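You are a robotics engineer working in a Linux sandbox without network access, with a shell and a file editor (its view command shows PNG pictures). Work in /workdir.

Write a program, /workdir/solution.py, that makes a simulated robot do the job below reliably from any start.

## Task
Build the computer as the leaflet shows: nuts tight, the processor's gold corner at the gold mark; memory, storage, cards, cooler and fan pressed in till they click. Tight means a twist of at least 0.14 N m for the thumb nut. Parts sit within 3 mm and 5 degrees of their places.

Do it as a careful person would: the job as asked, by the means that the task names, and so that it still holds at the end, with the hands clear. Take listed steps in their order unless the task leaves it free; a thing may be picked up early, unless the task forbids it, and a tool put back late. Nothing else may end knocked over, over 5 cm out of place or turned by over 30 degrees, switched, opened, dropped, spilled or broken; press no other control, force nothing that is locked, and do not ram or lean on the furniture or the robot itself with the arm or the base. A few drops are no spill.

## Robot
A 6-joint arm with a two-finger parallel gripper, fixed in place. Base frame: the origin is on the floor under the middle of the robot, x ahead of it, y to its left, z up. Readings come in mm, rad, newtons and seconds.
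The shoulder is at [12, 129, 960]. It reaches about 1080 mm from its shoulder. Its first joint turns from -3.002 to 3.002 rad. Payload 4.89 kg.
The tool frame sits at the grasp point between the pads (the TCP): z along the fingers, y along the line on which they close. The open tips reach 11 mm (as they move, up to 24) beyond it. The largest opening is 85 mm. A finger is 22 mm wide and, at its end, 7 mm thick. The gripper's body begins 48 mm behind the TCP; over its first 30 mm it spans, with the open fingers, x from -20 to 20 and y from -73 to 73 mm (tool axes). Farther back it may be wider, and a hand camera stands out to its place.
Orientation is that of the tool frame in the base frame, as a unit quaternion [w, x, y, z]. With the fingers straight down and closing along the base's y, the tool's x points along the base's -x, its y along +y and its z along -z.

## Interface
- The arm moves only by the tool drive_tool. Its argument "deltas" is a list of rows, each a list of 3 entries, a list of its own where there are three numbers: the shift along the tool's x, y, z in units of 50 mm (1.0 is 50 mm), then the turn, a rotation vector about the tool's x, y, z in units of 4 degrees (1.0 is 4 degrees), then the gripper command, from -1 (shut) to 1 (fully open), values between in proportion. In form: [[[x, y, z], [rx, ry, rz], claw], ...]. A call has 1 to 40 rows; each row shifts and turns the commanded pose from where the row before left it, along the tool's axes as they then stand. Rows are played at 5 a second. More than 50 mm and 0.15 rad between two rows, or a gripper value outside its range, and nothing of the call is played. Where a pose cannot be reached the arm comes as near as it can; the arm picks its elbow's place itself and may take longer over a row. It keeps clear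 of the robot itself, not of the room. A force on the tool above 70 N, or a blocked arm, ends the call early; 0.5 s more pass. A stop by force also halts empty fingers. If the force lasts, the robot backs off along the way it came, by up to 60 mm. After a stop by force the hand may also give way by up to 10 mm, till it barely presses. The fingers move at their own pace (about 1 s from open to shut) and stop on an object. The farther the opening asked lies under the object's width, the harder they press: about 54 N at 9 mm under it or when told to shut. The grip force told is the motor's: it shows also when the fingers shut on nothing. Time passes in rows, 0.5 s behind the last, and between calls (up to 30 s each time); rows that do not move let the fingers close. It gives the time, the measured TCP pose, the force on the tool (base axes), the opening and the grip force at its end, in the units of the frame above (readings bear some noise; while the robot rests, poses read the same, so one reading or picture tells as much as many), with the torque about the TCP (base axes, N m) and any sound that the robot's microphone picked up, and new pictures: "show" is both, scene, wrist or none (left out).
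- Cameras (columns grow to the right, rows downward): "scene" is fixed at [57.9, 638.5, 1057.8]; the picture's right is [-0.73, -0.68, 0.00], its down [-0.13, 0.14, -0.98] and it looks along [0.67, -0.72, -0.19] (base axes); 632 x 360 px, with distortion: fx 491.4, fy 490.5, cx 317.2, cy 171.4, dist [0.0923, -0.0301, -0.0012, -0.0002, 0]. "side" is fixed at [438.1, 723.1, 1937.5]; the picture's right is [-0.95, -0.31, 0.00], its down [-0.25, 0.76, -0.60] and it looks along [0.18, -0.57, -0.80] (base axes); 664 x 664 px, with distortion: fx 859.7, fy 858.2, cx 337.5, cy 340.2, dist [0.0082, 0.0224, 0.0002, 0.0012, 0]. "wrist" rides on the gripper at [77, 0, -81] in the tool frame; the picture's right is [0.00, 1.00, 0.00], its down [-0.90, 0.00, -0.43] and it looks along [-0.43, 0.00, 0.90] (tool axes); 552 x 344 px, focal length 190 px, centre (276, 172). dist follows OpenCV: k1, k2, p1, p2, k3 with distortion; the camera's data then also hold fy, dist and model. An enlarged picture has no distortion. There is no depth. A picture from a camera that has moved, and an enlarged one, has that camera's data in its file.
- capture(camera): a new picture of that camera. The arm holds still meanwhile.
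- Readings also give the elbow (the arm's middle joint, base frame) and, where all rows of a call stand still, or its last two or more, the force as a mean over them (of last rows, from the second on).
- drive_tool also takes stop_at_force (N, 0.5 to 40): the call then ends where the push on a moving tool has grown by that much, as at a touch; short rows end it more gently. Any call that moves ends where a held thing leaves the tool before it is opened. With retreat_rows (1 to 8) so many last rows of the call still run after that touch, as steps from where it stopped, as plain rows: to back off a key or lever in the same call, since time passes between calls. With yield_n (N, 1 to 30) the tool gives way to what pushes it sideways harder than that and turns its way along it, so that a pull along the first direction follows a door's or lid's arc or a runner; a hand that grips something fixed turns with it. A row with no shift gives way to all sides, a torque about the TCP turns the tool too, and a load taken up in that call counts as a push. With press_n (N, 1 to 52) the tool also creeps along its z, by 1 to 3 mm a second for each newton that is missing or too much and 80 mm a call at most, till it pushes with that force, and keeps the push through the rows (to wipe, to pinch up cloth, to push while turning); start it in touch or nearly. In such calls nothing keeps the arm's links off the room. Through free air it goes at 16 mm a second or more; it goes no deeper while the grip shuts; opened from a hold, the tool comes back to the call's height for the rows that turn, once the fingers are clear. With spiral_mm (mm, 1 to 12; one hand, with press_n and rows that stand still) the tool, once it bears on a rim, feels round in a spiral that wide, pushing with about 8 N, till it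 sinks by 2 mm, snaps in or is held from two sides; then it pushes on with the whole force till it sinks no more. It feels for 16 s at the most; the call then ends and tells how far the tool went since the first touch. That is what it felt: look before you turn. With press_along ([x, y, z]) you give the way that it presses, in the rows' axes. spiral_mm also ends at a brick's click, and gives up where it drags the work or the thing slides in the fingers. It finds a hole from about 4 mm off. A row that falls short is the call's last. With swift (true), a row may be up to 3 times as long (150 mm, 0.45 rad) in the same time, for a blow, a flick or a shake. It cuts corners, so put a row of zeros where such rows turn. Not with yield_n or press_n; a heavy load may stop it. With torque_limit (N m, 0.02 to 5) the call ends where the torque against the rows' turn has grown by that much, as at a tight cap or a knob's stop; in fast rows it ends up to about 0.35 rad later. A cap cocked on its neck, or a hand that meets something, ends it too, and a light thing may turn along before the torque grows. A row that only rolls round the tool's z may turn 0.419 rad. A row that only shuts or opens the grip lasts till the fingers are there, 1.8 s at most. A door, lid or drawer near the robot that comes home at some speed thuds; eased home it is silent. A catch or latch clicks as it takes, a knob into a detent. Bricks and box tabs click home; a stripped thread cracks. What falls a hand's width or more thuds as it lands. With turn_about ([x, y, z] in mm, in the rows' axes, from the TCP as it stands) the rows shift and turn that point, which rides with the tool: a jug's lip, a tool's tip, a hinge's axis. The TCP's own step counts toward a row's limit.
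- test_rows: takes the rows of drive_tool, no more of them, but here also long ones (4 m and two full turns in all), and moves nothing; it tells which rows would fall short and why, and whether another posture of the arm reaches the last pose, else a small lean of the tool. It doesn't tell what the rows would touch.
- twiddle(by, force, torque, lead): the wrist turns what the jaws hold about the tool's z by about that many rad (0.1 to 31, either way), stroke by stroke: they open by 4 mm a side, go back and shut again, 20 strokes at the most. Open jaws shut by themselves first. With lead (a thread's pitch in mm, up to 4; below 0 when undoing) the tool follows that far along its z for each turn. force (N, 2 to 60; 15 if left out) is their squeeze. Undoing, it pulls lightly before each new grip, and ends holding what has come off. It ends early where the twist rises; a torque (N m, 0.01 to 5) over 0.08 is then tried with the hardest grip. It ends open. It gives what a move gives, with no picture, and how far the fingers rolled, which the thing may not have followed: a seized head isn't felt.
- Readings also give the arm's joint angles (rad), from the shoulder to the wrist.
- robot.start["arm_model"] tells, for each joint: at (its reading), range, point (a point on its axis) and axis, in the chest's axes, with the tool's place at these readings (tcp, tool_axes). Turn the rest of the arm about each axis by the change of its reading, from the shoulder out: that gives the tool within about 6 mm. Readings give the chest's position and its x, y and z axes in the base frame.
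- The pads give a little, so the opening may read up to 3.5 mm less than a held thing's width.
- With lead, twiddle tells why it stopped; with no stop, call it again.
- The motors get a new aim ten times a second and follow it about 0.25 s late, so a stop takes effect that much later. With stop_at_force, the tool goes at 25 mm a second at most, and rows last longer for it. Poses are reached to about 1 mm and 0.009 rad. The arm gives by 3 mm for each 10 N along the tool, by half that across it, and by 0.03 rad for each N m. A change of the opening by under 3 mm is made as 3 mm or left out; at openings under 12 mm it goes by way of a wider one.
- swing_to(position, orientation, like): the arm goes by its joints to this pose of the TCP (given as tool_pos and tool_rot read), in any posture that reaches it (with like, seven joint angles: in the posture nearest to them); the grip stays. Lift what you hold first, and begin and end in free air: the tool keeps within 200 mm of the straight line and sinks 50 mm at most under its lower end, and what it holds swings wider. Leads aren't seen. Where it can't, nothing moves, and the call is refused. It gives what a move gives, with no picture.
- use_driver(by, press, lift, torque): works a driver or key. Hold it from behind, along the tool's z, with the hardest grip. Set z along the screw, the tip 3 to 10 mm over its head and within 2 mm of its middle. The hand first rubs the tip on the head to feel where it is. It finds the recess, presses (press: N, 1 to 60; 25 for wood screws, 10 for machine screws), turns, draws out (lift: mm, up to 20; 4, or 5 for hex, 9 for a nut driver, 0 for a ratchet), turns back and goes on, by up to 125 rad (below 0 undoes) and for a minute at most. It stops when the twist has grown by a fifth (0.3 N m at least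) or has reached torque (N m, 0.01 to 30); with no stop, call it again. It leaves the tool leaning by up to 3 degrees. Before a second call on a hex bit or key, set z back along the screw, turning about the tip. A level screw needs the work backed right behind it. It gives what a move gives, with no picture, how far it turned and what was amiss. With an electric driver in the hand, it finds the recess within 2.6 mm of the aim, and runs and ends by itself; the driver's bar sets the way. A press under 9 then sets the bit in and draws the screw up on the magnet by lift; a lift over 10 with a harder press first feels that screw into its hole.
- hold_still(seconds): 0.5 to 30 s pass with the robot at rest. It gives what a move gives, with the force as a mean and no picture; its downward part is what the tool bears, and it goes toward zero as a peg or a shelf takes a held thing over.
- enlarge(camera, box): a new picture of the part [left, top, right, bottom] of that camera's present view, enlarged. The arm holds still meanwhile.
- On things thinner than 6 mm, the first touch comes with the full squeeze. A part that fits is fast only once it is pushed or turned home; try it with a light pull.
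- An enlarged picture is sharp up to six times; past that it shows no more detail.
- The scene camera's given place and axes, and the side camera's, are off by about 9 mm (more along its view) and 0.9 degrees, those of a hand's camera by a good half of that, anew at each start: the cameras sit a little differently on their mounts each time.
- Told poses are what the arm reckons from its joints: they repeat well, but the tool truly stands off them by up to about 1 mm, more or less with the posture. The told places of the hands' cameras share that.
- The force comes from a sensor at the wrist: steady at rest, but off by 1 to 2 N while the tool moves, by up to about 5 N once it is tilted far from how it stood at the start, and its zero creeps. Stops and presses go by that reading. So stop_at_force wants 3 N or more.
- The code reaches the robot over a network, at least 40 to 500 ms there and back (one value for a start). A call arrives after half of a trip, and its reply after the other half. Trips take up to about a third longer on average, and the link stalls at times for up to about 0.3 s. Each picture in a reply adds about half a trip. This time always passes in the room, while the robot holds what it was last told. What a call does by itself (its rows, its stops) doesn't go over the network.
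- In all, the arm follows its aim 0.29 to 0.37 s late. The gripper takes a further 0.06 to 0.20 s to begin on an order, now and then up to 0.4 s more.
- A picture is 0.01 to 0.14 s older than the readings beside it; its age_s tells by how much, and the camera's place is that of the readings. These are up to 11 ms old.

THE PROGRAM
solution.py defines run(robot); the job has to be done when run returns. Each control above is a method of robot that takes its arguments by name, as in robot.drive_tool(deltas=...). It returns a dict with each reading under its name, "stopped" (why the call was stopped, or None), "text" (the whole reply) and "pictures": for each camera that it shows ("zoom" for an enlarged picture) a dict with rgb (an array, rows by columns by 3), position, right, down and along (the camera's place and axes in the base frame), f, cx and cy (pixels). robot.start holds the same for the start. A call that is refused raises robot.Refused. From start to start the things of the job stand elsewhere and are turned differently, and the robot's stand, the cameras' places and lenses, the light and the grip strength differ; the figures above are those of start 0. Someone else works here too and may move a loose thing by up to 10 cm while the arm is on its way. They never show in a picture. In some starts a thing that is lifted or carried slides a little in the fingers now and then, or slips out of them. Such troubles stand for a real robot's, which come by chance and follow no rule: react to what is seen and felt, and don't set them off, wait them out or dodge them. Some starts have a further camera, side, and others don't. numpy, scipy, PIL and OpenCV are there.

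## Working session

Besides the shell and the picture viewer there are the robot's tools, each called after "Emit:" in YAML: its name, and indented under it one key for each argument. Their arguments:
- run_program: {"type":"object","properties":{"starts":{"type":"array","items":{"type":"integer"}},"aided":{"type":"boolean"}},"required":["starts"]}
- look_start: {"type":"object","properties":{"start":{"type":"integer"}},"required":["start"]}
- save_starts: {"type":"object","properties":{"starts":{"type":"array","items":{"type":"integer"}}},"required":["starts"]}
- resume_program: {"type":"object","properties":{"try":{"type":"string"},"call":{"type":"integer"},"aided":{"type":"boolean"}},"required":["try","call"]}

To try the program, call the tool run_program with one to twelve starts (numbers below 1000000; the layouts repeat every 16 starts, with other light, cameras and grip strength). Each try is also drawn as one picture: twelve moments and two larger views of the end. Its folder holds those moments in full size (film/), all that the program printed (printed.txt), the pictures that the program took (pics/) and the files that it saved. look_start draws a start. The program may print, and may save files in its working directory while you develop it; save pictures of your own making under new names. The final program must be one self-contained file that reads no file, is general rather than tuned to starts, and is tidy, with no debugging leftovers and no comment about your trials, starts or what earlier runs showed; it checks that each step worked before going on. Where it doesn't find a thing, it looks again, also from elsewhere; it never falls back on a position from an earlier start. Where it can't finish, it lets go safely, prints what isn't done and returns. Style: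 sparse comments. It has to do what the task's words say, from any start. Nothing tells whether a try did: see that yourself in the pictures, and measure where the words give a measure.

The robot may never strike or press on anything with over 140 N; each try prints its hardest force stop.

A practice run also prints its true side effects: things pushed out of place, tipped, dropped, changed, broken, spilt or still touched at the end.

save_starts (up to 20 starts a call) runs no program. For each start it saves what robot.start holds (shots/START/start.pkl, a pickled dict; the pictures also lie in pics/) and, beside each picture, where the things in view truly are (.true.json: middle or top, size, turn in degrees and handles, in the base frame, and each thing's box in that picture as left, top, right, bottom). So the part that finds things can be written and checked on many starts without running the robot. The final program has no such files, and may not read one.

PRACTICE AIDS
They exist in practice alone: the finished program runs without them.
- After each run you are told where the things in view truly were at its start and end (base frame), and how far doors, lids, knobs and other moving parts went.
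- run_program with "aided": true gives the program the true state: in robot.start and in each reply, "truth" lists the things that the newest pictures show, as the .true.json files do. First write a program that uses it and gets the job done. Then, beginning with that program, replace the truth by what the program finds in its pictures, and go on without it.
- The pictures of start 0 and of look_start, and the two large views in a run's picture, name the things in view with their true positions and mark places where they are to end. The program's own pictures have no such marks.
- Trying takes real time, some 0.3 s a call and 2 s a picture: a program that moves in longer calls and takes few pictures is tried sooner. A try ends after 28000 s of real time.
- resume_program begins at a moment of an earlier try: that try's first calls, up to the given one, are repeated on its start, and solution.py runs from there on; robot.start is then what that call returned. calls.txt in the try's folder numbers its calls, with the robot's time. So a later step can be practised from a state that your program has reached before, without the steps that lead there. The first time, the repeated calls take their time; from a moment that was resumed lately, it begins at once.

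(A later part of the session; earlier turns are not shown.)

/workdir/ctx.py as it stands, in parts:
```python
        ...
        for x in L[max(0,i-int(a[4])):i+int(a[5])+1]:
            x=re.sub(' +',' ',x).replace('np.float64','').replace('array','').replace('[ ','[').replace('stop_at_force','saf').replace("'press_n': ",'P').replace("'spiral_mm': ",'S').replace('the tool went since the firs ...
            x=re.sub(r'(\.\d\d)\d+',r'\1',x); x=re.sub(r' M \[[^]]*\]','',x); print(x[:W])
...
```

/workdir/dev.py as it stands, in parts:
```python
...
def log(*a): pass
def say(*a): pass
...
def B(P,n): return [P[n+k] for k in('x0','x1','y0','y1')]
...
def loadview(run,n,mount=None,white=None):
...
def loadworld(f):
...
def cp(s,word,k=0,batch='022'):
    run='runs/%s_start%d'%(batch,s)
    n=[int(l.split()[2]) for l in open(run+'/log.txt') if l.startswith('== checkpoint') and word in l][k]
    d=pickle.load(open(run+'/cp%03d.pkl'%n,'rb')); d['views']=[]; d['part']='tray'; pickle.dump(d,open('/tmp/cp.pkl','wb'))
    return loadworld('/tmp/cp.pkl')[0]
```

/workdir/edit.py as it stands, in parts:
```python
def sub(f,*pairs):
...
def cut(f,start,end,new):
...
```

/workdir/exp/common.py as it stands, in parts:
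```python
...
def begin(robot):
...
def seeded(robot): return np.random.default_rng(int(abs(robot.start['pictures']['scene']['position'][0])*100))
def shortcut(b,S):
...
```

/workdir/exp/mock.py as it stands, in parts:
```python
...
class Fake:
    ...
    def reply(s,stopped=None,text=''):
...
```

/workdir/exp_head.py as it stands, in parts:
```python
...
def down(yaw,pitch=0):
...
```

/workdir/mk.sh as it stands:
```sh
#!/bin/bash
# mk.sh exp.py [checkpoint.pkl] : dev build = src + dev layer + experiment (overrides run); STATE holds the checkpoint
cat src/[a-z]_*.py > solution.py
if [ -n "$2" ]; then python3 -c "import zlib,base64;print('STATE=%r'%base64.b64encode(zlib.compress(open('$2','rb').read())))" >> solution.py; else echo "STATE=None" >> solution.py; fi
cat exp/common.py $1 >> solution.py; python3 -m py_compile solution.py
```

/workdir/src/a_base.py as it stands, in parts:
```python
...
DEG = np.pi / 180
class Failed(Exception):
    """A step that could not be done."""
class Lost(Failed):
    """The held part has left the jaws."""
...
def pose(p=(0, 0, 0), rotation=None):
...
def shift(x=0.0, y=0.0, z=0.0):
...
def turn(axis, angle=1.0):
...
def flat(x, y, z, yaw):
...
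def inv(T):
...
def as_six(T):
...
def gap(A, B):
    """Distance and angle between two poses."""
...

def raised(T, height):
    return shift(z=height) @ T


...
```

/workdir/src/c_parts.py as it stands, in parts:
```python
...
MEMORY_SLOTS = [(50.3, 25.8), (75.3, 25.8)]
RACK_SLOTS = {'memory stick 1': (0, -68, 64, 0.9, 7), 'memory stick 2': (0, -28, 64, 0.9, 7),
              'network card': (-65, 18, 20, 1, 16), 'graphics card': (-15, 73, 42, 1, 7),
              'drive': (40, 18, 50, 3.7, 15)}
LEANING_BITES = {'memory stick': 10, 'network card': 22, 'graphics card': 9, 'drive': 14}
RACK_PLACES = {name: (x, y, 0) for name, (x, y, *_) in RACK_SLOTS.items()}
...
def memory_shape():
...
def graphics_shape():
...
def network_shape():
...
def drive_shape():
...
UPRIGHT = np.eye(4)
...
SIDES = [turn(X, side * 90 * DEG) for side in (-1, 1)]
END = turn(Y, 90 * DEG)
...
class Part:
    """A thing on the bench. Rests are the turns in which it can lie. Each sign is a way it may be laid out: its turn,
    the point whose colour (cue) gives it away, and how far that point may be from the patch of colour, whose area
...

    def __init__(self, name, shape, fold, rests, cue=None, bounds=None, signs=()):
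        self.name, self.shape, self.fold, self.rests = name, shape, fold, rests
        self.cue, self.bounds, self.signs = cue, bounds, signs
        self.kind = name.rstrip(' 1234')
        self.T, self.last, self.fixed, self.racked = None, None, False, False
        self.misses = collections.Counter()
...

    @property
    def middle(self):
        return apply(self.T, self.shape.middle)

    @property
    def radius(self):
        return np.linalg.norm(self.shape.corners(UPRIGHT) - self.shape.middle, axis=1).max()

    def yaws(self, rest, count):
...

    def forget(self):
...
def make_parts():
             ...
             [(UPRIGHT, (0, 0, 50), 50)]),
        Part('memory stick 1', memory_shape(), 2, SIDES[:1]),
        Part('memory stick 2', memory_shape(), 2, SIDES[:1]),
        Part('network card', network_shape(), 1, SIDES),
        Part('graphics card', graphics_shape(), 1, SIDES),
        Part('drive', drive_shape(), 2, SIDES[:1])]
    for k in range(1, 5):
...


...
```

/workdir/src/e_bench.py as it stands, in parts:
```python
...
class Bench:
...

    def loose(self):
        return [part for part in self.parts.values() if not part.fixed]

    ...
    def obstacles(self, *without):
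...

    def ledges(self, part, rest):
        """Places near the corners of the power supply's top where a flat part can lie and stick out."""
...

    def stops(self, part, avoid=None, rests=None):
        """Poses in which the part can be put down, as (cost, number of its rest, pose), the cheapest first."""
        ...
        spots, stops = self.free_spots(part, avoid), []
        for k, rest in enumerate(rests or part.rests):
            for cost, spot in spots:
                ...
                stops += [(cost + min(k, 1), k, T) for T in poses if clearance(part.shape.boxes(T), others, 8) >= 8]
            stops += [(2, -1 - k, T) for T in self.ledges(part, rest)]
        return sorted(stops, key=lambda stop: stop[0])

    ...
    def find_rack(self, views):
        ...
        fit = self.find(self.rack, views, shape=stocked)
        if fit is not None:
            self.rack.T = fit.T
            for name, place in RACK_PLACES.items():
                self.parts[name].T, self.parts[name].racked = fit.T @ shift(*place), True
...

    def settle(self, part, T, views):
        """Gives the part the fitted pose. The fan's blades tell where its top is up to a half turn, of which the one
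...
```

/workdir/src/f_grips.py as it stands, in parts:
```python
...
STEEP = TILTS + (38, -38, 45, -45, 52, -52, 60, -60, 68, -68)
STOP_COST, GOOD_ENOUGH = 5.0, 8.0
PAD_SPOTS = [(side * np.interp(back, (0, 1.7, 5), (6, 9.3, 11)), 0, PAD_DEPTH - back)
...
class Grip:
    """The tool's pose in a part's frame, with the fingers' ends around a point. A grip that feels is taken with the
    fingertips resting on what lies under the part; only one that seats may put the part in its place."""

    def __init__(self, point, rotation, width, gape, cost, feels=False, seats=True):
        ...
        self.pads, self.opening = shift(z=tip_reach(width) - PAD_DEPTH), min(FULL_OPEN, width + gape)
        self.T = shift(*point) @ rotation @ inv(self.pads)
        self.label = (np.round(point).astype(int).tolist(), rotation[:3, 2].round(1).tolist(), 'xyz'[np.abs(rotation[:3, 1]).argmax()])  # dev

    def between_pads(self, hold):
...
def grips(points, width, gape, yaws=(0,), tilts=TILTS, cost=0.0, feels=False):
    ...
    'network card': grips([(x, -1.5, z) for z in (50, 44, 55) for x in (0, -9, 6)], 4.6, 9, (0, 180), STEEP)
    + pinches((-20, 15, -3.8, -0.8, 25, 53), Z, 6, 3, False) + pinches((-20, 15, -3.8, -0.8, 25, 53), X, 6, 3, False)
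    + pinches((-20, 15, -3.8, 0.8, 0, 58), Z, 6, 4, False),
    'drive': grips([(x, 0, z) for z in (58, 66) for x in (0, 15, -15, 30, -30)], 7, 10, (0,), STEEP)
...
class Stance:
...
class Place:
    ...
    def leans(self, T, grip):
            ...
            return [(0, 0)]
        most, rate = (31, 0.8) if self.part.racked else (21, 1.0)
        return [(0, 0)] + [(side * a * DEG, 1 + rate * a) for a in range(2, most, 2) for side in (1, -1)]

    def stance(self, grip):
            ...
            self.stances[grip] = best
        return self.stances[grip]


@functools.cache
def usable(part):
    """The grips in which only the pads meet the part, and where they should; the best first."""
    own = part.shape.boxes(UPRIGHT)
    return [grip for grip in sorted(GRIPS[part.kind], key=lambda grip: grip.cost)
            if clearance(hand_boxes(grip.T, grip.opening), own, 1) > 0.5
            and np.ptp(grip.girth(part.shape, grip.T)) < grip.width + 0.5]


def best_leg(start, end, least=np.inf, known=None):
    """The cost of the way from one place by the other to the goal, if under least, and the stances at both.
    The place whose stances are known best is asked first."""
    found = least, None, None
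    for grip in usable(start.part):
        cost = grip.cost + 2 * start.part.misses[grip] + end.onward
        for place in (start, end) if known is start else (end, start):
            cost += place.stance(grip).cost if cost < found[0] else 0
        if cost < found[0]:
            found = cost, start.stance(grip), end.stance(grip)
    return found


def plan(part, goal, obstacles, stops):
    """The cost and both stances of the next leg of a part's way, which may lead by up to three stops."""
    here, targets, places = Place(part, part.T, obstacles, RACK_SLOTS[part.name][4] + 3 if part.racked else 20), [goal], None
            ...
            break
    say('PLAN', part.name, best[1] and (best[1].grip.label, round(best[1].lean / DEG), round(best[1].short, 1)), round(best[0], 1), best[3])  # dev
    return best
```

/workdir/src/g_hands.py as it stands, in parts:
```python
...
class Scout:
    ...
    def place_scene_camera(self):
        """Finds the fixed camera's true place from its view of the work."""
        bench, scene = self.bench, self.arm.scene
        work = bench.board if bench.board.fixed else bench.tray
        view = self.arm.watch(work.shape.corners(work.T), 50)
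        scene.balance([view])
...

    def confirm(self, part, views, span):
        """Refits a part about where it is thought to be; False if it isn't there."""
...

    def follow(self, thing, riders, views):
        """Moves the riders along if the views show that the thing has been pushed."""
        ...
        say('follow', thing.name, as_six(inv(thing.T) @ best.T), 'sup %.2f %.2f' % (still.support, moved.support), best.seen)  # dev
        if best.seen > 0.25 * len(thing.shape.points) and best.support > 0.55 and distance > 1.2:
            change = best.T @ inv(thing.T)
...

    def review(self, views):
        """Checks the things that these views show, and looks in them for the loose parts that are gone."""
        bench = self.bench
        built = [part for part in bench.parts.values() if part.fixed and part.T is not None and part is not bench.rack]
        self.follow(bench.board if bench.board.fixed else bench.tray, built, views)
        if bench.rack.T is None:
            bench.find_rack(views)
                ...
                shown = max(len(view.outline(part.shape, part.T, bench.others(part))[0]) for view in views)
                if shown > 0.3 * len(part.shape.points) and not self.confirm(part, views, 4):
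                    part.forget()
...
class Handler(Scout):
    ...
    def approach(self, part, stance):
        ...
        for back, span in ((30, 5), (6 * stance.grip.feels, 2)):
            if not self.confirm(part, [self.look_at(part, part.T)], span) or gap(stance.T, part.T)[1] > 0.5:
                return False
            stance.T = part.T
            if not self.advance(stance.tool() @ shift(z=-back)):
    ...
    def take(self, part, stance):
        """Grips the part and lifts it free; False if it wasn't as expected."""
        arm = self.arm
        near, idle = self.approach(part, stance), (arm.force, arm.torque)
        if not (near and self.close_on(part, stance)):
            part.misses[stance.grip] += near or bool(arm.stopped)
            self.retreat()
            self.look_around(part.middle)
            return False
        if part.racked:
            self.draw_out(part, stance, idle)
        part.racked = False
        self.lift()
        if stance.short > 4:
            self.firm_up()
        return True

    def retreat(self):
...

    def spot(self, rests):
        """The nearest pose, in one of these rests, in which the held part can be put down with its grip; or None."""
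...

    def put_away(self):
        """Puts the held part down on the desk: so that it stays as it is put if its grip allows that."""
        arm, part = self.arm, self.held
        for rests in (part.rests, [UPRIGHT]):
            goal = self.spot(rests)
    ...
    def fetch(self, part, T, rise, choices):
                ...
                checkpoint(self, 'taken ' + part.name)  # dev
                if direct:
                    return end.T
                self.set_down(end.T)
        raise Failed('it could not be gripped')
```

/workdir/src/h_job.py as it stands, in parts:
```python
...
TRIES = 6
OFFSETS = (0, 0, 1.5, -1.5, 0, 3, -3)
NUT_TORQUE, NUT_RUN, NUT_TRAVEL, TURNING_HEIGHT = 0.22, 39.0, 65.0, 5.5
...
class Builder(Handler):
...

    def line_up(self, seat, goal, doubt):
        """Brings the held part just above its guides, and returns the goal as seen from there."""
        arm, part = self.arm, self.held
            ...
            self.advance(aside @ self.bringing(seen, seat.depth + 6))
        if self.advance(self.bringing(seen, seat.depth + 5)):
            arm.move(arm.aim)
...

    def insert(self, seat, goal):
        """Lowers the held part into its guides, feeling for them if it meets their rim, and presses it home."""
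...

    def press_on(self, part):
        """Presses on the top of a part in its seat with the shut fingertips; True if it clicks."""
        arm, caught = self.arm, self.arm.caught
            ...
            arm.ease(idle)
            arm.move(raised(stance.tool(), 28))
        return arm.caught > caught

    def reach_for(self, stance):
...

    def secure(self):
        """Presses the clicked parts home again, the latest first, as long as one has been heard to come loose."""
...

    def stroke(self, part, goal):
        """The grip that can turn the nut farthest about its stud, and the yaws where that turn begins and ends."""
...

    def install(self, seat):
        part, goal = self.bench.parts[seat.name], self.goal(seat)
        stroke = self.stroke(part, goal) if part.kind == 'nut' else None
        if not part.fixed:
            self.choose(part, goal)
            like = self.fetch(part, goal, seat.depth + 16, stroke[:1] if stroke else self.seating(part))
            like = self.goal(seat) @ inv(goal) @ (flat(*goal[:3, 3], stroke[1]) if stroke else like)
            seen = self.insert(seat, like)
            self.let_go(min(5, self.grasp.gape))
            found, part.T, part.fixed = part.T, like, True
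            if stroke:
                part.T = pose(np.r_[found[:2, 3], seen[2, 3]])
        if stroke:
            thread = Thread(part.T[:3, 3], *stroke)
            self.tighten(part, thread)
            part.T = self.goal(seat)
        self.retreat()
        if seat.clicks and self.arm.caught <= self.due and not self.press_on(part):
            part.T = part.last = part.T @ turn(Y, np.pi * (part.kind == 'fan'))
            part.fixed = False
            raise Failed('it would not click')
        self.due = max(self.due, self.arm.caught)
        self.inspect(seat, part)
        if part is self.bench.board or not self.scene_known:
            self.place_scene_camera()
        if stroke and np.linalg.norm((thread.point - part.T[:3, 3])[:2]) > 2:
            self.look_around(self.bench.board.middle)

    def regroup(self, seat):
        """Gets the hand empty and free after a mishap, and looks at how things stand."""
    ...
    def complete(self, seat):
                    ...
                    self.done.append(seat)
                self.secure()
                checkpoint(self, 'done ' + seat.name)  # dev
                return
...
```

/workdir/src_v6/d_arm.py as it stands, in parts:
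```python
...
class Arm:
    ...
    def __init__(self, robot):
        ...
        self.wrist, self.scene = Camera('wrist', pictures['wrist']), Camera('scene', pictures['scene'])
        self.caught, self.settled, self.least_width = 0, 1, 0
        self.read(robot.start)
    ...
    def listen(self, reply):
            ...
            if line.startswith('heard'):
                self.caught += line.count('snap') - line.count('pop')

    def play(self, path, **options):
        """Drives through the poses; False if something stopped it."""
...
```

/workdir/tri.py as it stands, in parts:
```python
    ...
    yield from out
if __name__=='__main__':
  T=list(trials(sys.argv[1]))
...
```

View /tmp/a.png

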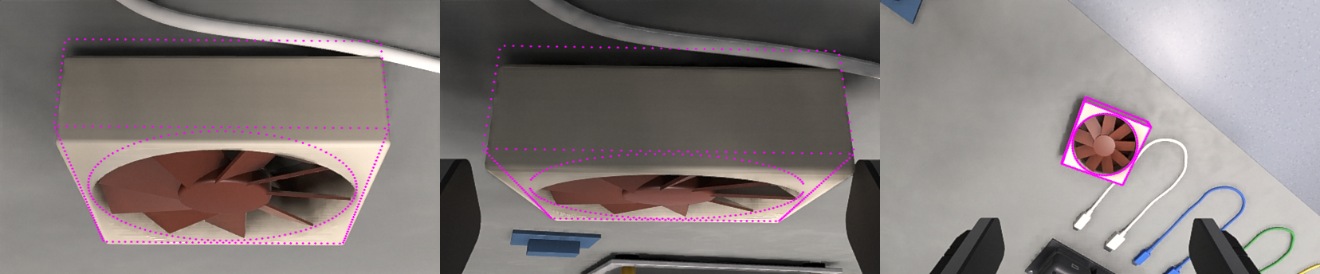

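```bash
cd /workdir; rm -rf src_v7; cp -r src src_v7; python3 - <<'E'
from edit import *
cut('g_hands.py','    def confirm(self','    def follow(self','''    def confirm(self, part, views, span, rise=1.0):
        """Refits a part about where it is thought to be, more widely if that fits badly; False if it isn't there."""
        frame, others = shift(*part.shape.middle) @ inv(pose(rotation=part.T[:3, :3])), self.bench.others(part)
        turning = 0.05 if part.fold or part.last is not None else 1e-6
        rise, leaning = (rise, 1e-6) if part.last is None else (1.0, 0.02)
        fit = Fit(part.shape, part.T, views, (span, span, rise, leaning, leaning, turning), others, frame)
        fit.search((span, span, 0, 0, 0, turning if part.fold else 0), span / 5).refine()
        say('confirm', part.name, as_six(inv(part.T @ frame) @ fit.T @ frame), 'sup %.2f q %.2f' % (fit.support, fit.quality()), fit.seen)  # dev
        if part.fold and fit.support < 0.7:
            wide = part.radius / 2.2
            tipped = Fit(part.shape, part.T, views, (span, span, 2, 0.05, 0.05, 0.05), others, frame)
            slid = Fit(part.shape, part.T, views, (wide, wide, rise, leaning, leaning, 0.1), others, frame)
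            tipped.search((2, 2, 2, 0.05, 0.05, 0), 1.2).refine()
            slid.search((wide, wide, 0, 0, 0, 0.06), 2.5).refine((2, 1, 0.5, 0.3))
            for other in (tipped, slid): say('   else', as_six(inv(part.T @ frame) @ other.T @ frame), 'sup %.2f q %.2f' % (other.support, other.quality()), other.seen)  # dev
            fit = max(fit, tipped, slid, key=lambda other: other.quality() + 0.1 * (other is fit))
        there = fit.quality() > 0.5 or (fit.support > 0.7 and fit.seen > min(100, 0.15 * len(part.shape.points)))
        if there:
            self.bench.settle(part, fit.T, views)
        return there

''')
E
cat > /tmp/cf.py <<'E'
import dev
from dev import *
from multiprocessing import Pool
def job(s):
    run='runs/026_start%d'%s; L=open(run+'/log.txt').read().split('\n'); out=[]; buf=[]
    dev.say=lambda *a: buf.append(' '.join(map(str,a)))
    last=None
    for i,l in enumerate(L):
        if l.startswith('== checkpoint'): last=int(l.split()[2])
        if l.startswith('START') and not any(k in l for k in('spacer','nut')):
            name=l[6:]; d=pickle.load(open(run+'/cp%03d.pkl'%last,'rb')); d['views']=[]; d['part']='tray'; f='/tmp/cp%d.pkl'%s; pickle.dump(d,open(f,'wb'))
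            b=loadworld(f)[0]; p=b.bench.parts[name]
            js=[j for j in range(i,min(len(L),i+14)) if L[j].startswith('confirm '+name)][:2]
            for j,span in zip(js,(5,2)):
                if p.T is None: break
                v=loadview(run,int(L[j-1].split()[1])); buf.clear(); t=time.time(); ok=b.confirm(p,[v],span)
                if any('else' in x for x in buf): out.append('%d %s %.1fs '%(s,ok,time.time()-t)+' | '.join(re.sub(' +',' ',x) for x in buf if 'blades' not in x).replace('confirm ','').replace('else','').replace('-0. ','0 ').replace(' 0. ',' 0 '))
    return out
with Pool(6) as P:
    for o in P.map(job,[208,209,210,211,213,214,215,216,218,220,221]): print('\n'.join(o))
E
cp /tmp/cf.py cf.py; python3 cf.py | cut -c1-235
```

```text
multiprocessing.pool.RemoteTraceback: 
"""
Traceback (most recent call last):
  File "/workdir/cf.py", line 16, in job
    v=loadview(run,int(L[j-1].split()[1])); buf.clear(); t=time.time(); ok=b.confirm(p,[v],span)
                   ~~~^^^^^^^^^^^^^^^^^^^
ValueError: invalid literal for int() with base 10: 'rack'
"""

The above exception was the direct cause of the following exception:

Traceback (most recent call last):
  File "/workdir/cf.py", line 20, in <module>
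    for o in P.map(job,[208,209,210,211,213,214,215,216,218,220,221]): print('\n'.join(o))
             ~~~~~^^^^^^^^^^^^^^^^^^^^^^^^^^^^^^^^^^^^^^^^^^^^^^^^^^^
ValueError: invalid literal for int() with base 10: 'rack'
```

```bash
cd /workdir; sed -i "s/if L\[j\].startswith('confirm '+name)\]/if L[j].startswith('confirm '+name) and L[j-1].startswith('  view')]/" cf.py; python3 cf.py | sed -E 's/-0\.([] ])/0\1/g; s/ 0\.([] ])/ 0\1/g; s/sup //g' | cut -c1-215
```

```text
209 False 1.9s cooler [ 0.15 0.04 -0.13 0 0 0 ] 0.69 q 0.47 313 |   [ 0.27 -0.31 0.16 -0.01 0.01 0 ] 0.82 q 0.56 314 |   [ 0.15 0.03 -0.13 0 0 0 ] 0.69 q 0.47 313

211 False 1.6s cooler [ 0.29 1.56 0.75 0 0 0.04] 0.08 q 0.05 517 |   [ 2.96 1.96 3.18 0 0.05 -0.01] 0.10 q 0.07 505 |   [-35.46 13.05 -2.49 0 0 -0.03] 0.22 q 0.08 571
211 True 1.6s fan [ 1.5 -0.04 0.1 0 0 0 ] 0.65 q 0.52 337 |   [ 1.01 -1.16 -1.79 -0.03 0.05 -0.02] 0.62 q 0.55 337 |   [ 1.49 -0.04 0.11 0 0 0 ] 0.65 q 0.52 337
213 True 1.5s fan [-0.58 0.12 -0.06 0 0 -0.01] 0.69 q 0.61 337 |   [-0.28 0.13 -0.41 0 0.02 -0.01] 0.63 q 0.56 337 |   [-0.59 0.12 -0.07 0 0 -0.01] 0.69 q 0.61 337

215 True 1.4s fan [ 1.48 -6.96 -0.11 0 0 0.02] 0.59 q 0.54 337 |   [ 1.01 -2.03 1.72 0.05 0.02 0 ] 0.77 q 0.65 337 |   [ 2.14 -5.04 0.98 0 0 -0.01] 0.58 q 0.51 337
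215 False 0.4s power supply [ 2.03 2.19 -0.53 0 0 0 ] 0.62 q 0.46 188 |   [ 2.62 2.72 0.37 -0.01 0.02 0 ] 0.65 q 0.51 188 |   [ 6.07 5.57 -0.47 0 0 0 ] 0.72 q 0.56 167

218 True 1.1s cooler [-1.04 -1.85 -0.01 0 0 0.07] 0.49 q 0.31 595 |   [ 3.21 -2.8 0.81 -0.01 -0.03 -0.02] 0.25 q 0.13 428 |   [-14.13 34.07 0.17 0 0 0.04] 0.81 q 0.79 470
220 True 0.8s fan [ 0.3 -0.14 0.25 0 0 0 ] 0.64 q 0.59 313 |   [-0.71 -0.53 -2.27 0.01 0.05 0 ] 0.67 q 0.64 313 |   [ 0.3 -0.14 0.25 0 0 0 ] 0.64 q 0.59 313
220 True 1.2s fan [-0.06 0 -0.14 0 0 0 ] 0.59 q 0.56 276 |   [-0.06 -0.01 -0.15 0 0 0 ] 0.60 q 0.57 276 |   [-0.06 0 -0.13 0 0 0 ] 0.59 q 0.56 276
221 True 1.7s graphics card [-0.56 1.42 0.86 0 0 -0.01] 0.68 q 0.52 849 |   [-0.81 2.98 3.02 0.01 -0.02 -0.01] 0.74 q 0.57 849 |   [-0.59 1.5 0.92 0 0 -0.01] 0.68 q 0.52 849
221 True 0.7s graphics card [-0.09 0.59 0.88 0 0 0 ] 0.66 q 0.50 787 |   [ 0.5 1.44 1.71 0.01 -0.04 0.01] 0.73 q 0.60 785 |   [-0.65 2.65 1.86 0 0 0 ] 0.69 q 0.53 787
```

```bash
cd /workdir; cat edit.py; python3 - <<'E'
from edit import *
# --- refit in Bench, used by confirm and find
cut('g_hands.py','    def confirm(self','    def follow(self','''    def confirm(self, part, views, span, rise=1.0):
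        """Refits a part about where it is thought to be; False if it isn't there."""
        fits = self.bench.refits(part, views, span, rise)
        enough = min(100, 0.15 * len(part.shape.points))
        there = any(fit.quality() > 0.5 or (fit.support > 0.7 and fit.seen > enough) for fit in fits)
        if there:
            self.bench.settle(part, fits[0].T, views)
        return there

''')
sub('e_bench.py','    def settle(self, part, T, views):','''    def refits(self, part, views, span, rise):
        """Fits of a part about where it is thought to be, the best first. If it fits badly, it may have tipped or slid."""
        frame, others = shift(*part.shape.middle) @ inv(pose(rotation=part.T[:3, :3])), self.others(part)
        turning = 0.05 if part.fold or part.last is not None else 1e-6
        rise, leaning = (rise, 1e-6) if part.last is None else (1.0, 0.02)
        near = Fit(part.shape, part.T, views, (span, span, rise, leaning, leaning, turning), others, frame)
        fits = [near.search((span, span, 0, 0, 0, turning if part.fold else 0), span / 5).refine()]
        if part.fold and near.support < 0.7 and not part.racked:
            wide = part.radius / 2.2
            tipped = Fit(part.shape, part.T, views, (span, span, 2, 0.05, 0.05, 0.05), others, frame)
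            slid = Fit(part.shape, part.T, views, (wide, wide, rise, leaning, leaning, 0.1), others, frame)
            fits.append(tipped.search((2, 2, 2, 0.05, 0.05, 0), 1.2).refine())
            fits.append(slid.search((wide, wide, 0, 0, 0, 0.06), 2.5).refine((2, 1, 0.5, 0.3)))
        for fit in fits: say('confirm' if fit is near else '   else', part.name, as_six(inv(part.T @ frame) @ fit.T @ frame), 'sup %.2f q %.2f' % (fit.support, fit.quality()), fit.seen)  # dev
        return sorted(fits, key=lambda fit: -fit.quality() - 0.1 * (fit is near))

    def settle(self, part, T, views):''',
'''                if fit is not None:
                    self.settle(part, fit.T, views)
                say('found\'''','''                if fit is not None:
                    self.settle(part, fit.T, views)
                    if fit.support < 0.7 and not part.racked:
                        self.settle(part, self.refits(part, views, 2, 1e-3)[0].T, views)
                say('found\'''')
cut('e_bench.py','    def ledges(self','    def stops(self','')
sub('e_bench.py','''            stops += [(2, -1 - k, T) for T in self.ledges(part, rest)]
''','','enumerate(rests or part.rests)','enumerate(rests or part.rests + part.stands)')
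sub('c_parts.py','''    """A thing on the bench. Rests are the turns in which it can lie. Each sign''','''    """A thing on the bench. Rests are the turns in which it can lie; stands need careful putting down. Each sign''',
'bounds=None, signs=()):\n        self.name, self.shape, self.fold, self.rests = name, shape, fold, rests','bounds=None, signs=(), stands=()):\n        self.name, self.shape, self.fold, self.rests, self.stands = name, shape, fold, rests, list(stands)',
"self.T, self.last, self.fixed, self.racked = None, None, False, False","self.T, self.last, self.fixed, self.racked, self.vouched = None, None, False, False, False",
"memory_shape(), 2, SIDES[:1]),\n        Part('memory stick 2', memory_shape(), 2, SIDES[:1])","memory_shape(), 2, SIDES[:1], stands=[END]),\n        Part('memory stick 2', memory_shape(), 2, SIDES[:1], stands=[END])",
"network_shape(), 1, SIDES)","network_shape(), 1, SIDES, stands=[inv(END)])","graphics_shape(), 1, SIDES)","graphics_shape(), 1, SIDES, stands=[inv(END)])",
"drive_shape(), 2, SIDES[:1])","drive_shape(), 2, SIDES[:1], stands=[END])","'network card': 22","'network card': 12")
# --- follow / track
sub('g_hands.py',"if best.seen > 0.25 * len(thing.shape.points) and best.support > 0.55 and distance > 1.2:","if best.seen > 200 and best.support > 0.55 and distance > 1.5:",
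'''        bench = self.bench
        built = [part for part in bench.parts.values() if part.fixed and part.T is not None and part is not bench.rack]
        self.follow(bench.board if bench.board.fixed else bench.tray, built, views)
''','''        bench = self.bench
        self.follow(bench.work, bench.built(), views)
''',"not self.confirm(part, views, 4):","not self.confirm(part, views, 4, 1e-3):",
'''    def review(self, views):''','''    def track(self):
        """A wide look at the work from where the hand is, in case it has been pushed."""
        work = self.bench.work
        if self.held is not None:
            self.held.T = self.arm.at @ self.hold
        self.follow(work, self.bench.built(), [self.look_at(work, work.T)])

    def review(self, views):''',
'''        bench, scene = self.bench, self.arm.scene
        work = bench.board if bench.board.fixed else bench.tray
''','''        bench, scene, work = self.bench, self.arm.scene, self.bench.work
''')
sub('e_bench.py','''    def loose(self):''','''    @property
    def work(self):
        return self.board if self.board.fixed else self.tray

    def built(self):
        return [part for part in self.parts.values() if part.fixed and part.T is not None and part is not self.rack]

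    def loose(self):''')
# --- approach / take
sub('g_hands.py','''            if not self.confirm(part, [self.look_at(part, part.T)], span) or gap(stance.T, part.T)[1] > 0.5:
                return False
''','''            there = self.confirm(part, [self.look_at(part, part.T)], span) or part.vouched
            if not there or far_apart(stance.T, part.T):
                return False
''','''        arm = self.arm
        near, idle = self.approach(part, stance), (arm.force, arm.torque)
        if not (near and self.close_on(part, stance)):
            part.misses[stance.grip] += near or bool(arm.stopped)
            self.retreat()
            self.look_around(part.middle)
            return False
        if part.racked:
            self.draw_out(part, stance, idle)
        part.racked = False
        self.lift()
        if stance.short > 4:
            self.firm_up()
        return True
''','''        arm, before = self.arm, stance.T
        near, idle = self.approach(part, stance), (arm.force, arm.torque)
        if not (near and self.close_on(part, stance)):
            felt = near or bool(arm.stopped)
            part.misses[stance.grip] += felt
            part.T = part.T if far_apart(before, part.T) else before
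            self.retreat()
            self.look_around(part.middle)
            part.vouched = not felt and part.T is not None and not far_apart(before, part.T)
            return False
        if part.racked:
            self.draw_out(part, stance, idle)
        part.racked = part.vouched = False
        self.lift()
        return True
''')
sub('a_base.py','def raised(T, height):','''def far_apart(A, B):
    return np.max(np.divide(gap(A, B), (10, 0.5))) > 1


def raised(T, height):''')
cut('g_hands.py','    def spot(self','    def put_away(self','''    def spot(self, rests, then=None):
        """The nearest pose, in one of these rests, that the arm reaches with the held part, and then with that grip."""
        part = self.held
        part.T, obstacles = self.arm.at @ self.hold, self.bench.obstacles(part)
        for _, _, T in self.bench.stops(part, rests=rests):
            for S in sorted(part.alike, key=lambda S: gap(part.T, T @ S)[1]):
                costs = (strain(T @ S @ grip.T, grip.width, grip.opening, 20, obstacles) for grip in (self.grasp, then) if grip)
                if all(cost < np.inf for cost in costs):
                    return T @ S
        return None

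    def slide_grip(self, grip):
        """Stands a held card on the desk and slides the loosened jaws along it to that grip."""
        part, goal = self.held, self.spot([UPRIGHT], grip)
        if goal is None:
            raise Failed('found no place to stand it')
        stance = Stance(grip, self.lower(goal))
        say('SLIDE_GRIP', grip.label, as_six(inv(self.arm.at) @ stance.tool()))  # dev
        self.let_go(4)
        self.arm.line(stance.tool(), step=8, angle=0.1, rest=1, stop_at_force=5)
        if not self.close_on(part, stance):
            part.forget()
            raise Failed('it fell over')
        self.lift()

''')
sub('g_hands.py','for rests in (part.rests, [UPRIGHT]):','for rests in (part.rests + part.stands, [UPRIGHT]):',
'''                if direct:
                    return end.T
''','''                if direct:
                    if start.short > 4 or end.grip is not start.grip:
                        self.slide_grip(end.grip)
                    return end.T
''')
# --- planner: sliding to another grip
sub('f_grips.py','STOP_COST, GOOD_ENOUGH = 5.0, 8.0','STOP_COST, SLIDE_COST, GOOD_ENOUGH = 5.0, 4.0, 8.0',
'''        return self.stances[grip]

''','''        return self.stances[grip]

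    def arrival(self, grip, start=None):
        """The cost and the stance here for a part that comes in that grip. On a card's way to its seat the jaws may
        slide along its faces to another grip, as they do anyway after a short bite at the start."""
        best = self.stance(grip).cost, self.stance(grip)
        if self.choices is not None and self.part.name in RACK_SLOTS and abs(grip.T[1, 1]) > 0.99:
            extra = 0 if start and start.short > 4 else SLIDE_COST
            for other in self.choices:
                if other.T[1, 1] * grip.T[1, 1] > 0.99 and extra + other.cost < best[0] + grip.cost:
                    best = min(best, (extra + other.cost - grip.cost + self.stance(other).cost, self.stance(other)),
                               key=lambda pair: pair[0])
        return best

''')
cut('f_grips.py','    for grip in usable(start.part):','def plan(','''    for grip in usable(start.part):
        cost = grip.cost + 2 * start.part.misses[grip] + end.onward
        if cost < found[0] and (known is start or cost + end.arrival(grip)[0] < found[0]):
            cost += start.stance(grip).cost
            extra, stance = end.arrival(grip, start.stance(grip)) if cost < found[0] else (0, None)
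            if cost + extra < found[0]:
                found = cost + extra, start.stance(grip), stance
    return found


''')
sub('f_grips.py',"extra + other.cost < best[0] + grip.cost:\n                    best = min(best, (extra + other.cost - grip.cost + self.stance(other).cost, self.stance(other)),\n                               key=lambda pair: pair[0])",
"extra + other.cost < best[0]:\n                    cost = extra + other.cost + self.stance(other).cost\n                    best = (cost, self.stance(other)) if cost < best[0] else best",
"    + pinches((-20, 15, -3.8, -0.8, 25, 53), Z, 6, 3, False) + pinches((-20, 15, -3.8, -0.8, 25, 53), X, 6, 3, False)\n","    + grips([(-6, -1, 47)], 62, 10, (90, -90), STEEP, 7) + pinches((-20, 15, -3.8, -0.8, 25, 53), Z, 6, 3, False)\n",
"best[1] and (best[1].grip.label, round(best[1].lean / DEG), round(best[1].short, 1)),","best[1] and (best[1].grip.label, round(best[1].lean / DEG), round(best[1].short, 1), best[2].grip.label if best[2].grip is not best[1].grip else ''),")
E
grep -n "firm_up" src/*.py exp/*.py
```

```text
def sub(f,*pairs):
    f='/workdir/src/'+f; s=open(f).read()
    for a,b in zip(pairs[::2],pairs[1::2]):
        assert a in s,(f,a); s=s.replace(a,b)
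    open(f,'w').write(s)
def cut(f,start,end,new):
    f='/workdir/src/'+f; s=open(f).read(); a=s.index(start); b=s.index(end,a) if end else len(s); open(f,'w').write(s[:a]+new+s[b:])
src/h_job.py:115:                self.firm_up()
```

```bash
cd /workdir; python3 - <<'E'
from edit import *
sub('f_grips.py',"        self.T = shift(*point) @ rotation @ inv(self.pads)\n","        self.T = shift(*point) @ rotation @ inv(self.pads)\n        self.faces = round(self.T[1, 1])\n",
"    fingertips resting on what lies under the part; only one that seats may put the part in its place.\"\"\"","    fingertips resting on what lies under the part; only one that seats may put the part in its place. Faces is 1 or\n    -1 if it closes along the part's y, as on the faces of a card.\"\"\"",
"self.part.name in RACK_SLOTS and abs(grip.T[1, 1]) > 0.99:","self.part.name in RACK_SLOTS and grip.faces:","if other.T[1, 1] * grip.T[1, 1] > 0.99 and","if other.faces == grip.faces and",
"        most, rate = (31, 0.8) if self.part.racked else (21, 1.0)\n","        most, rate = (31 * abs(grip.faces), 0.8) if self.part.racked else (21, 1.0)\n")
cut('h_job.py','    def insert(self','    def press_on(self','''    def insert(self, seat, like):
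        """Lowers the held part into its guides, feeling for them if it meets their rim, and presses it home.
        Like is its pose on its base."""
        arm, base = self.arm, self.bench.parts[seat.base]
        for attempt, offset in enumerate(OFFSETS if seat.tab else [(0, 0)] * 4):
            if attempt:
                self.track()
            if attempt == 4 and self.grasp.faces:
                self.slide_grip(self.grasp)
            seen = self.line_up(seat, base.T @ like, offset, attempt > 0)
            idle = arm.force.copy()
            arm.line(self.bringing(seen @ shift(*offset), -4), step=4, rest=1, stop_at_force=5)
            say('TOUCH', seat.name, 'height %.1f' % self.height(seen))  # dev
            if seat.inside < self.height(seen) < seat.depth - 3 and not seat.tab:
                self.sink(seen, 14, idle)
            if self.height(seen) > seat.inside and (attempt % 2 or not seat.tab):
                arm.push(idle[2] + 11, 8, spiral_mm=3)
            self.drive_in(seat, seen, idle)
            arm.ease(idle)
            astray = np.linalg.norm((arm.at @ self.hold - seen)[:2, 3])
            say('RESULT', seat.name, 'astray %.1f' % astray, 'caught', arm.caught - self.due, 'height %.1f' % self.height(seen))  # dev
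            if arm.caught > self.due or (self.height(seen) < seat.inside and astray < 4.5):
                return seen
            arm.move(raised(arm.aim, seat.depth + 7 - self.height(seen)), step=8)
        raise Failed('it would not go in')

''')
sub('h_job.py','OFFSETS = (0, 0, 1.5, -1.5, 0, 3, -3)','OFFSETS = ((0, 0), (0, 0), (1.3, 0), (-1.3, 0), (0, 0), (0, 0), (0, 1), (0, -1), (2.6, 0), (-2.6, 0))',
'def line_up(self, seat, goal, doubt):\n        """Brings the held part just above its guides, and returns','def line_up(self, seat, goal, offset, doubt):\n        """Brings the held part just above its guides, but for the offset, and returns',
'if self.advance(self.bringing(seen, seat.depth + 5)):','if self.advance(self.bringing(seen @ shift(*offset), seat.depth + 5)):',
'''        """Presses on the top of a part in its seat with the shut fingertips; True if it clicks."""''','''        """Presses on the top of a part in its seat with the shut fingertips, till it clicks."""''',
'''            arm.move(raised(stance.tool(), 28))
        return arm.caught > caught
''','''            arm.move(raised(stance.tool(), 28))
''')
cut('h_job.py','    def secure(self','    def stroke(self','''    def secure(self, wanted, latest=()):
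        """Presses on the latest parts till that many catches hold, and on the earlier ones if one was heard to come
        loose. False if that doesn't help."""
        earlier = [self.bench.parts[seat.name] for seat in reversed(self.done) if seat.clicks]
        for part in [*latest, *earlier, *latest] if self.arm.loosened else latest:
            if self.arm.caught < wanted:
                self.press_on(part)
        self.arm.loosened &= self.arm.caught < self.due
        return self.arm.caught >= wanted

    def seating(self, part):
        """The grips to seat a part with. Off its middle, a memory stick would go in with one end only."""
        return [grip for grip in usable(part) if grip.seats and (part.kind != 'memory stick' or abs(grip.point[0]) < 20)]

''')
cut('h_job.py','    def install(self','    def regroup(self','''    def install(self, seat):
        part, base, goal = self.bench.parts[seat.name], self.bench.parts[seat.base], self.goal(seat)
        stroke = self.stroke(part, goal) if part.kind == 'nut' else None
        if not part.fixed:
            self.choose(part, goal)
            like = self.fetch(part, goal, seat.depth + 16, stroke[:1] if stroke else self.seating(part))
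            like = seat.T @ inv(goal) @ (flat(*goal[:3, 3], stroke[1]) if stroke else like)
            seen = self.insert(seat, like)
            self.let_go(min(5, self.grasp.gape))
            found, part.T, part.fixed = part.T, base.T @ like, True
            if stroke:
                part.T = pose(np.r_[found[:2, 3], seen[2, 3]])
        if stroke:
            self.tighten(part, Thread(part.T[:3, 3], *stroke))
            part.T = self.goal(seat)
        self.retreat()
        self.track()
        if seat.clicks and not self.secure(self.due + 1, [part]):
            part.T = part.last = part.T @ turn(Y, np.pi * (part.kind == 'fan'))
            part.fixed = False
            raise Failed('it would not click')
        self.due = max(self.due, self.arm.caught)
        self.inspect(seat, part)
        if part is self.bench.board or not self.scene_known:
            self.place_scene_camera()

''')
sub('h_job.py','''                self.secure()
''','''                if not self.secure(self.due):
                    raise Failed('a catch has come loose')
''')
sub('d_arm.py','self.caught, self.settled, self.least_width = 0, 1, 0','self.caught, self.loosened, self.settled, self.least_width = 0, False, 1, 0',
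"                self.caught += line.count('snap') - line.count('pop')\n","                self.caught += line.count('snap') - line.count('pop')\n                self.loosened |= 'pop' in line\n")
E
cat > pl.py <<'E'
import dev
from dev import *
dev.say=print
from multiprocessing import Pool
def job(a):
    s,word,k,name=a; buf=[]; dev.say=lambda *a: buf.append(' '.join(map(str,a)).replace('np.float64',''))
    b=cp(s,word,k,'026'); B=b.bench; p=B.parts[name]; seat=[x for x in b.seats if x.name==name][0]; t=time.time()
    for _ in range(4):
        goal=Place(p,b.goal(seat),B.obstacles(p),seat.depth+16,b.seating(p))
        c,st,en,d=plan(p,goal,goal.obstacles,lambda:B.stops(p))
        if st is None or d: break
        p.T=en.T; p.racked=False; buf.append('   -> at %s up %s toolz %.0f'%(p.middle.round(),p.T[2,:3].round(1),en.tool()[2,3]))
    return '%d %.0fs\n'%(s,time.time()-t)+'\n'.join(buf)
if __name__=='__main__':
  for a in[(221,'mishap memory stick 2',1,'memory stick 2'),(214,'mishap memory stick 1',2,'memory stick 1'),(214,'mishap network',3,'network card'),(214,'mishap drive',1,'drive'),(214,'done fan',0,'network card'),(214,'done fan',0,'graphics card'),(214,'done fan',0,'drive'),(214,'done processor',0,'memory stick 1'),(221,'done memory stick 1',0,'memory stick 2'),(210,'done memory stick 1',0,'memory stick 2'),(216,'done processor',0,'memory stick 1')]: print(job(a))
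E
python3 pl.py
```

```text
221 4s
PLAN memory stick 2 (([0, -10, 18], [0.7, 0.7, 0.0], 'z'), 0, 0.0, '') 16.8 False
   -> at [843. 126. 805.] up [-1.  0.  0.] toolz 815
PLAN memory stick 2 (([0, 0, 30], [0.4, 0.0, -0.9], 'y'), 0, 0.0, '') 6.2 True
214 3s
PLAN memory stick 1 (([0, -9, 18], [0.5, 0.9, 0.0], 'z'), 0, 0.0, '') 14.5 False
   -> at [889. 161. 805.] up [-1.  0.  0.] toolz 812
PLAN memory stick 1 (([0, 0, 30], [0.5, 0.0, -0.9], 'y'), 0, 0.0, '') 3.5 True
214 13s
PLAN network card (([-2, 9, 29], [-0.5, -0.9, -0.0], 'z'), 0, 0.0, '') 14.8 False
   -> at [ 725. -215.  770.] up [1. 0. 0.] toolz 779
PLAN network card (([0, -2, 50], [-0.3, 0.0, -1.0], 'y'), 0, 0.0, '') 3.0 True
214 8s
PLAN drive None inf True
214 8s
PLAN network card (([-6, -1, 47], [0.0, 0.4, -0.9], 'x'), 0, 0.0, '') 8.9 True
214 11s
PLAN graphics card (([-25, -7, 52], [0.4, 0.0, -0.9], 'y'), 26, (18.0), ([5, -7, 59], [0.0, 0.0, -1.0], 'y')) 26.7 True
214 8s
PLAN drive (([-30, 0, 58], [0.5, 0.0, -0.9], 'y'), 16, (9.2), ([0, 0, 58], [0.0, 0.0, -1.0], 'y')) 19.1 True
214 0s
PLAN memory stick 1 (([-15, 0, 30], [0.4, 0.0, -0.9], 'y'), 0, 0.0, '') 3.3 True
221 1s
PLAN memory stick 2 (([0, 0, 30], [0.3, 0.0, -1.0], 'y'), 0, 0.0, '') 7.1 True
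210 1s
PLAN memory stick 2 (([0, 0, 30], [0.5, 0.0, -0.9], 'y'), 0, 0.0, '') 8.5 True
216 5s
PLAN memory stick 1 (([-15, 0, 30], [0.1, 0.0, -1.0], 'y'), -6, (3.4), '') 9.1 True
```

```bash
cd /workdir; python3 - <<'E'
from edit import *
sub('h_job.py',"(part.kind != 'memory stick' or abs(grip.point[0]) < 20)]","not (part.kind == 'memory stick' and grip.point[0])]")
import glob,re
for f in sorted(glob.glob('runs/02[2-6]_*/log.txt')):
    L=[l for l in open(f).read().split('\n') if l.startswith('  #') or l.startswith('MISHAP') or l.startswith('START')]
    for i,l in enumerate(L):
        if 'Lost(' in l:
            g=lambda x:float(re.search(r' g (\d+)',x).group(1)) if x.startswith('  #') else 0
            j=i-1
            while j>0 and g(L[j-1])>10: j-=1
            t=lambda x:float(x.split()[1]); z=lambda x:np.array(re.search(r'at \[([^]]*)\]',x).group(1).split(),float)
            import numpy as np
            print(f[5:17],l[7:].split(' Lost')[0],'dt %.1f'%(t(L[i-1])-t(L[j])),'moved',(z(L[i-1])-z(L[j])).round(),'calls',i-1-j)
E
```

```text
022_start34/ spacer 4 dt 11.3 moved [240.  30.  23.] calls 4
022_start34/ processor dt 23.7 moved [ 219. -161.   21.] calls 6
022_start34/ processor dt 3.1 moved [ 1. -2. 34.] calls 2
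022_start34/ processor dt 4.5 moved [-2. -4. 16.] calls 2
022_start34/ graphics card dt 3.4 moved [-2.  2. 90.] calls 2
022_start38/ graphics card dt 3.4 moved [-8.  2. 83.] calls 2
022_start38/ graphics card dt 1.8 moved [-2. -0. 31.] calls 1
022_start42/ graphics card dt 3.8 moved [ -0.   0. 162.] calls 2
022_start43/ fan dt 0.0 moved [0. 0. 0.] calls 0
022_start43/ drive dt 1.7 moved [ 0.  0. 32.] calls 1
022_start45/ storage module dt 3.0 moved [-0.  0. 90.] calls 2
022_start45/ memory stick 2 dt 1.8 moved [-1.  0. 31.] calls 1
024_start70/ graphics card dt 11.3 moved [ 4.  1. 28.] calls 8
024_start76/ power supply dt 3.0 moved [-0.  0. 95.] calls 2
024_start79/ memory stick 2 dt 3.0 moved [ 0.  0. 30.] calls 2
024_start82/ power supply dt 4.3 moved [29. 67. 64.] calls 2
026_start209 fan dt 3.6 moved [  0.   0. 117.] calls 2
026_start212 mainboard dt 5.4 moved [ -30. -157.   65.] calls 2
026_start214 memory stick 1 dt 3.3 moved [-0.  0. 30.] calls 2
026_start214 drive dt 8.2 moved [ 4.  0. 38.] calls 4
026_start216 memory stick 2 dt 6.1 moved [ 0. 14. 87.] calls 3
```

```bash
cd /workdir; cat >> exp/common.py <<'E'
def dropper(b,rng,lo=15,hi=170):
    arm=b.arm; play=arm.play; st=dict(name=None,left=0)
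    def wrapped(path,**o):
        if b.held is not None and b.held.name==st['name'] and arm.least_width>0:
            d=np.cumsum([gap(A,B)[0] for A,B in zip([arm.aim]+path,path)])
            if d[-1]>st['left']:
                k=int(np.searchsorted(d,st['left']))+1; st['name']=None
                play(path[:k],**o); arm.least_width=0; w=arm.opening
                arm.grip(b.grasp.width+4); say('FORCED DROP',b.held.name,arm.at[:3,3].round()); play([raised(arm.aim,12),raised(arm.aim,25)]); arm.grip(w)
                raise Lost('forced')
            st['left']-=d[-1]
        return play(path,**o)
    arm.play=wrapped
    def arm_it(name): st.update(name=name,left=rng.uniform(lo,hi))
    return arm_it
class TimeUp(BaseException): pass
def capped(b,limit):
    read=b.arm.read
    def wrapped(reply):
        read(reply)
        if reply['time']>limit: raise TimeUp
    b.arm.read=wrapped
E
cat > exp/drop.py <<'E'
def run(robot):
    b,arm,P,S=begin(robot); rng=seeded(robot); capped(b,800); res=[]
    try:
        if not shortcut(b,S): return
        drop=dropper(b,rng); names=['memory stick 1','memory stick 2','network card','graphics card','drive']
        names=names[rng.integers(2):]
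        for i,n in enumerate(names):
            if rng.random()<0.8: drop(n)
            res.append((n,attempt(b,S[n])))
    except TimeUp: say('TIMEUP')
    print(res)
E
./mk.sh exp/drop.py; cat exp/mockall.sh
```

```text
for ks in "0,1,2,3,4,5" "6,8,9,12,13,14"; do (python3 - > /tmp/m_$ks.txt 2>&1 <<F
from exp.mock import *
for k in ($ks): whole(k)
F
) & done; wait; cat /tmp/m_*.txt | uniq | cut -c1-200 | head -70
```

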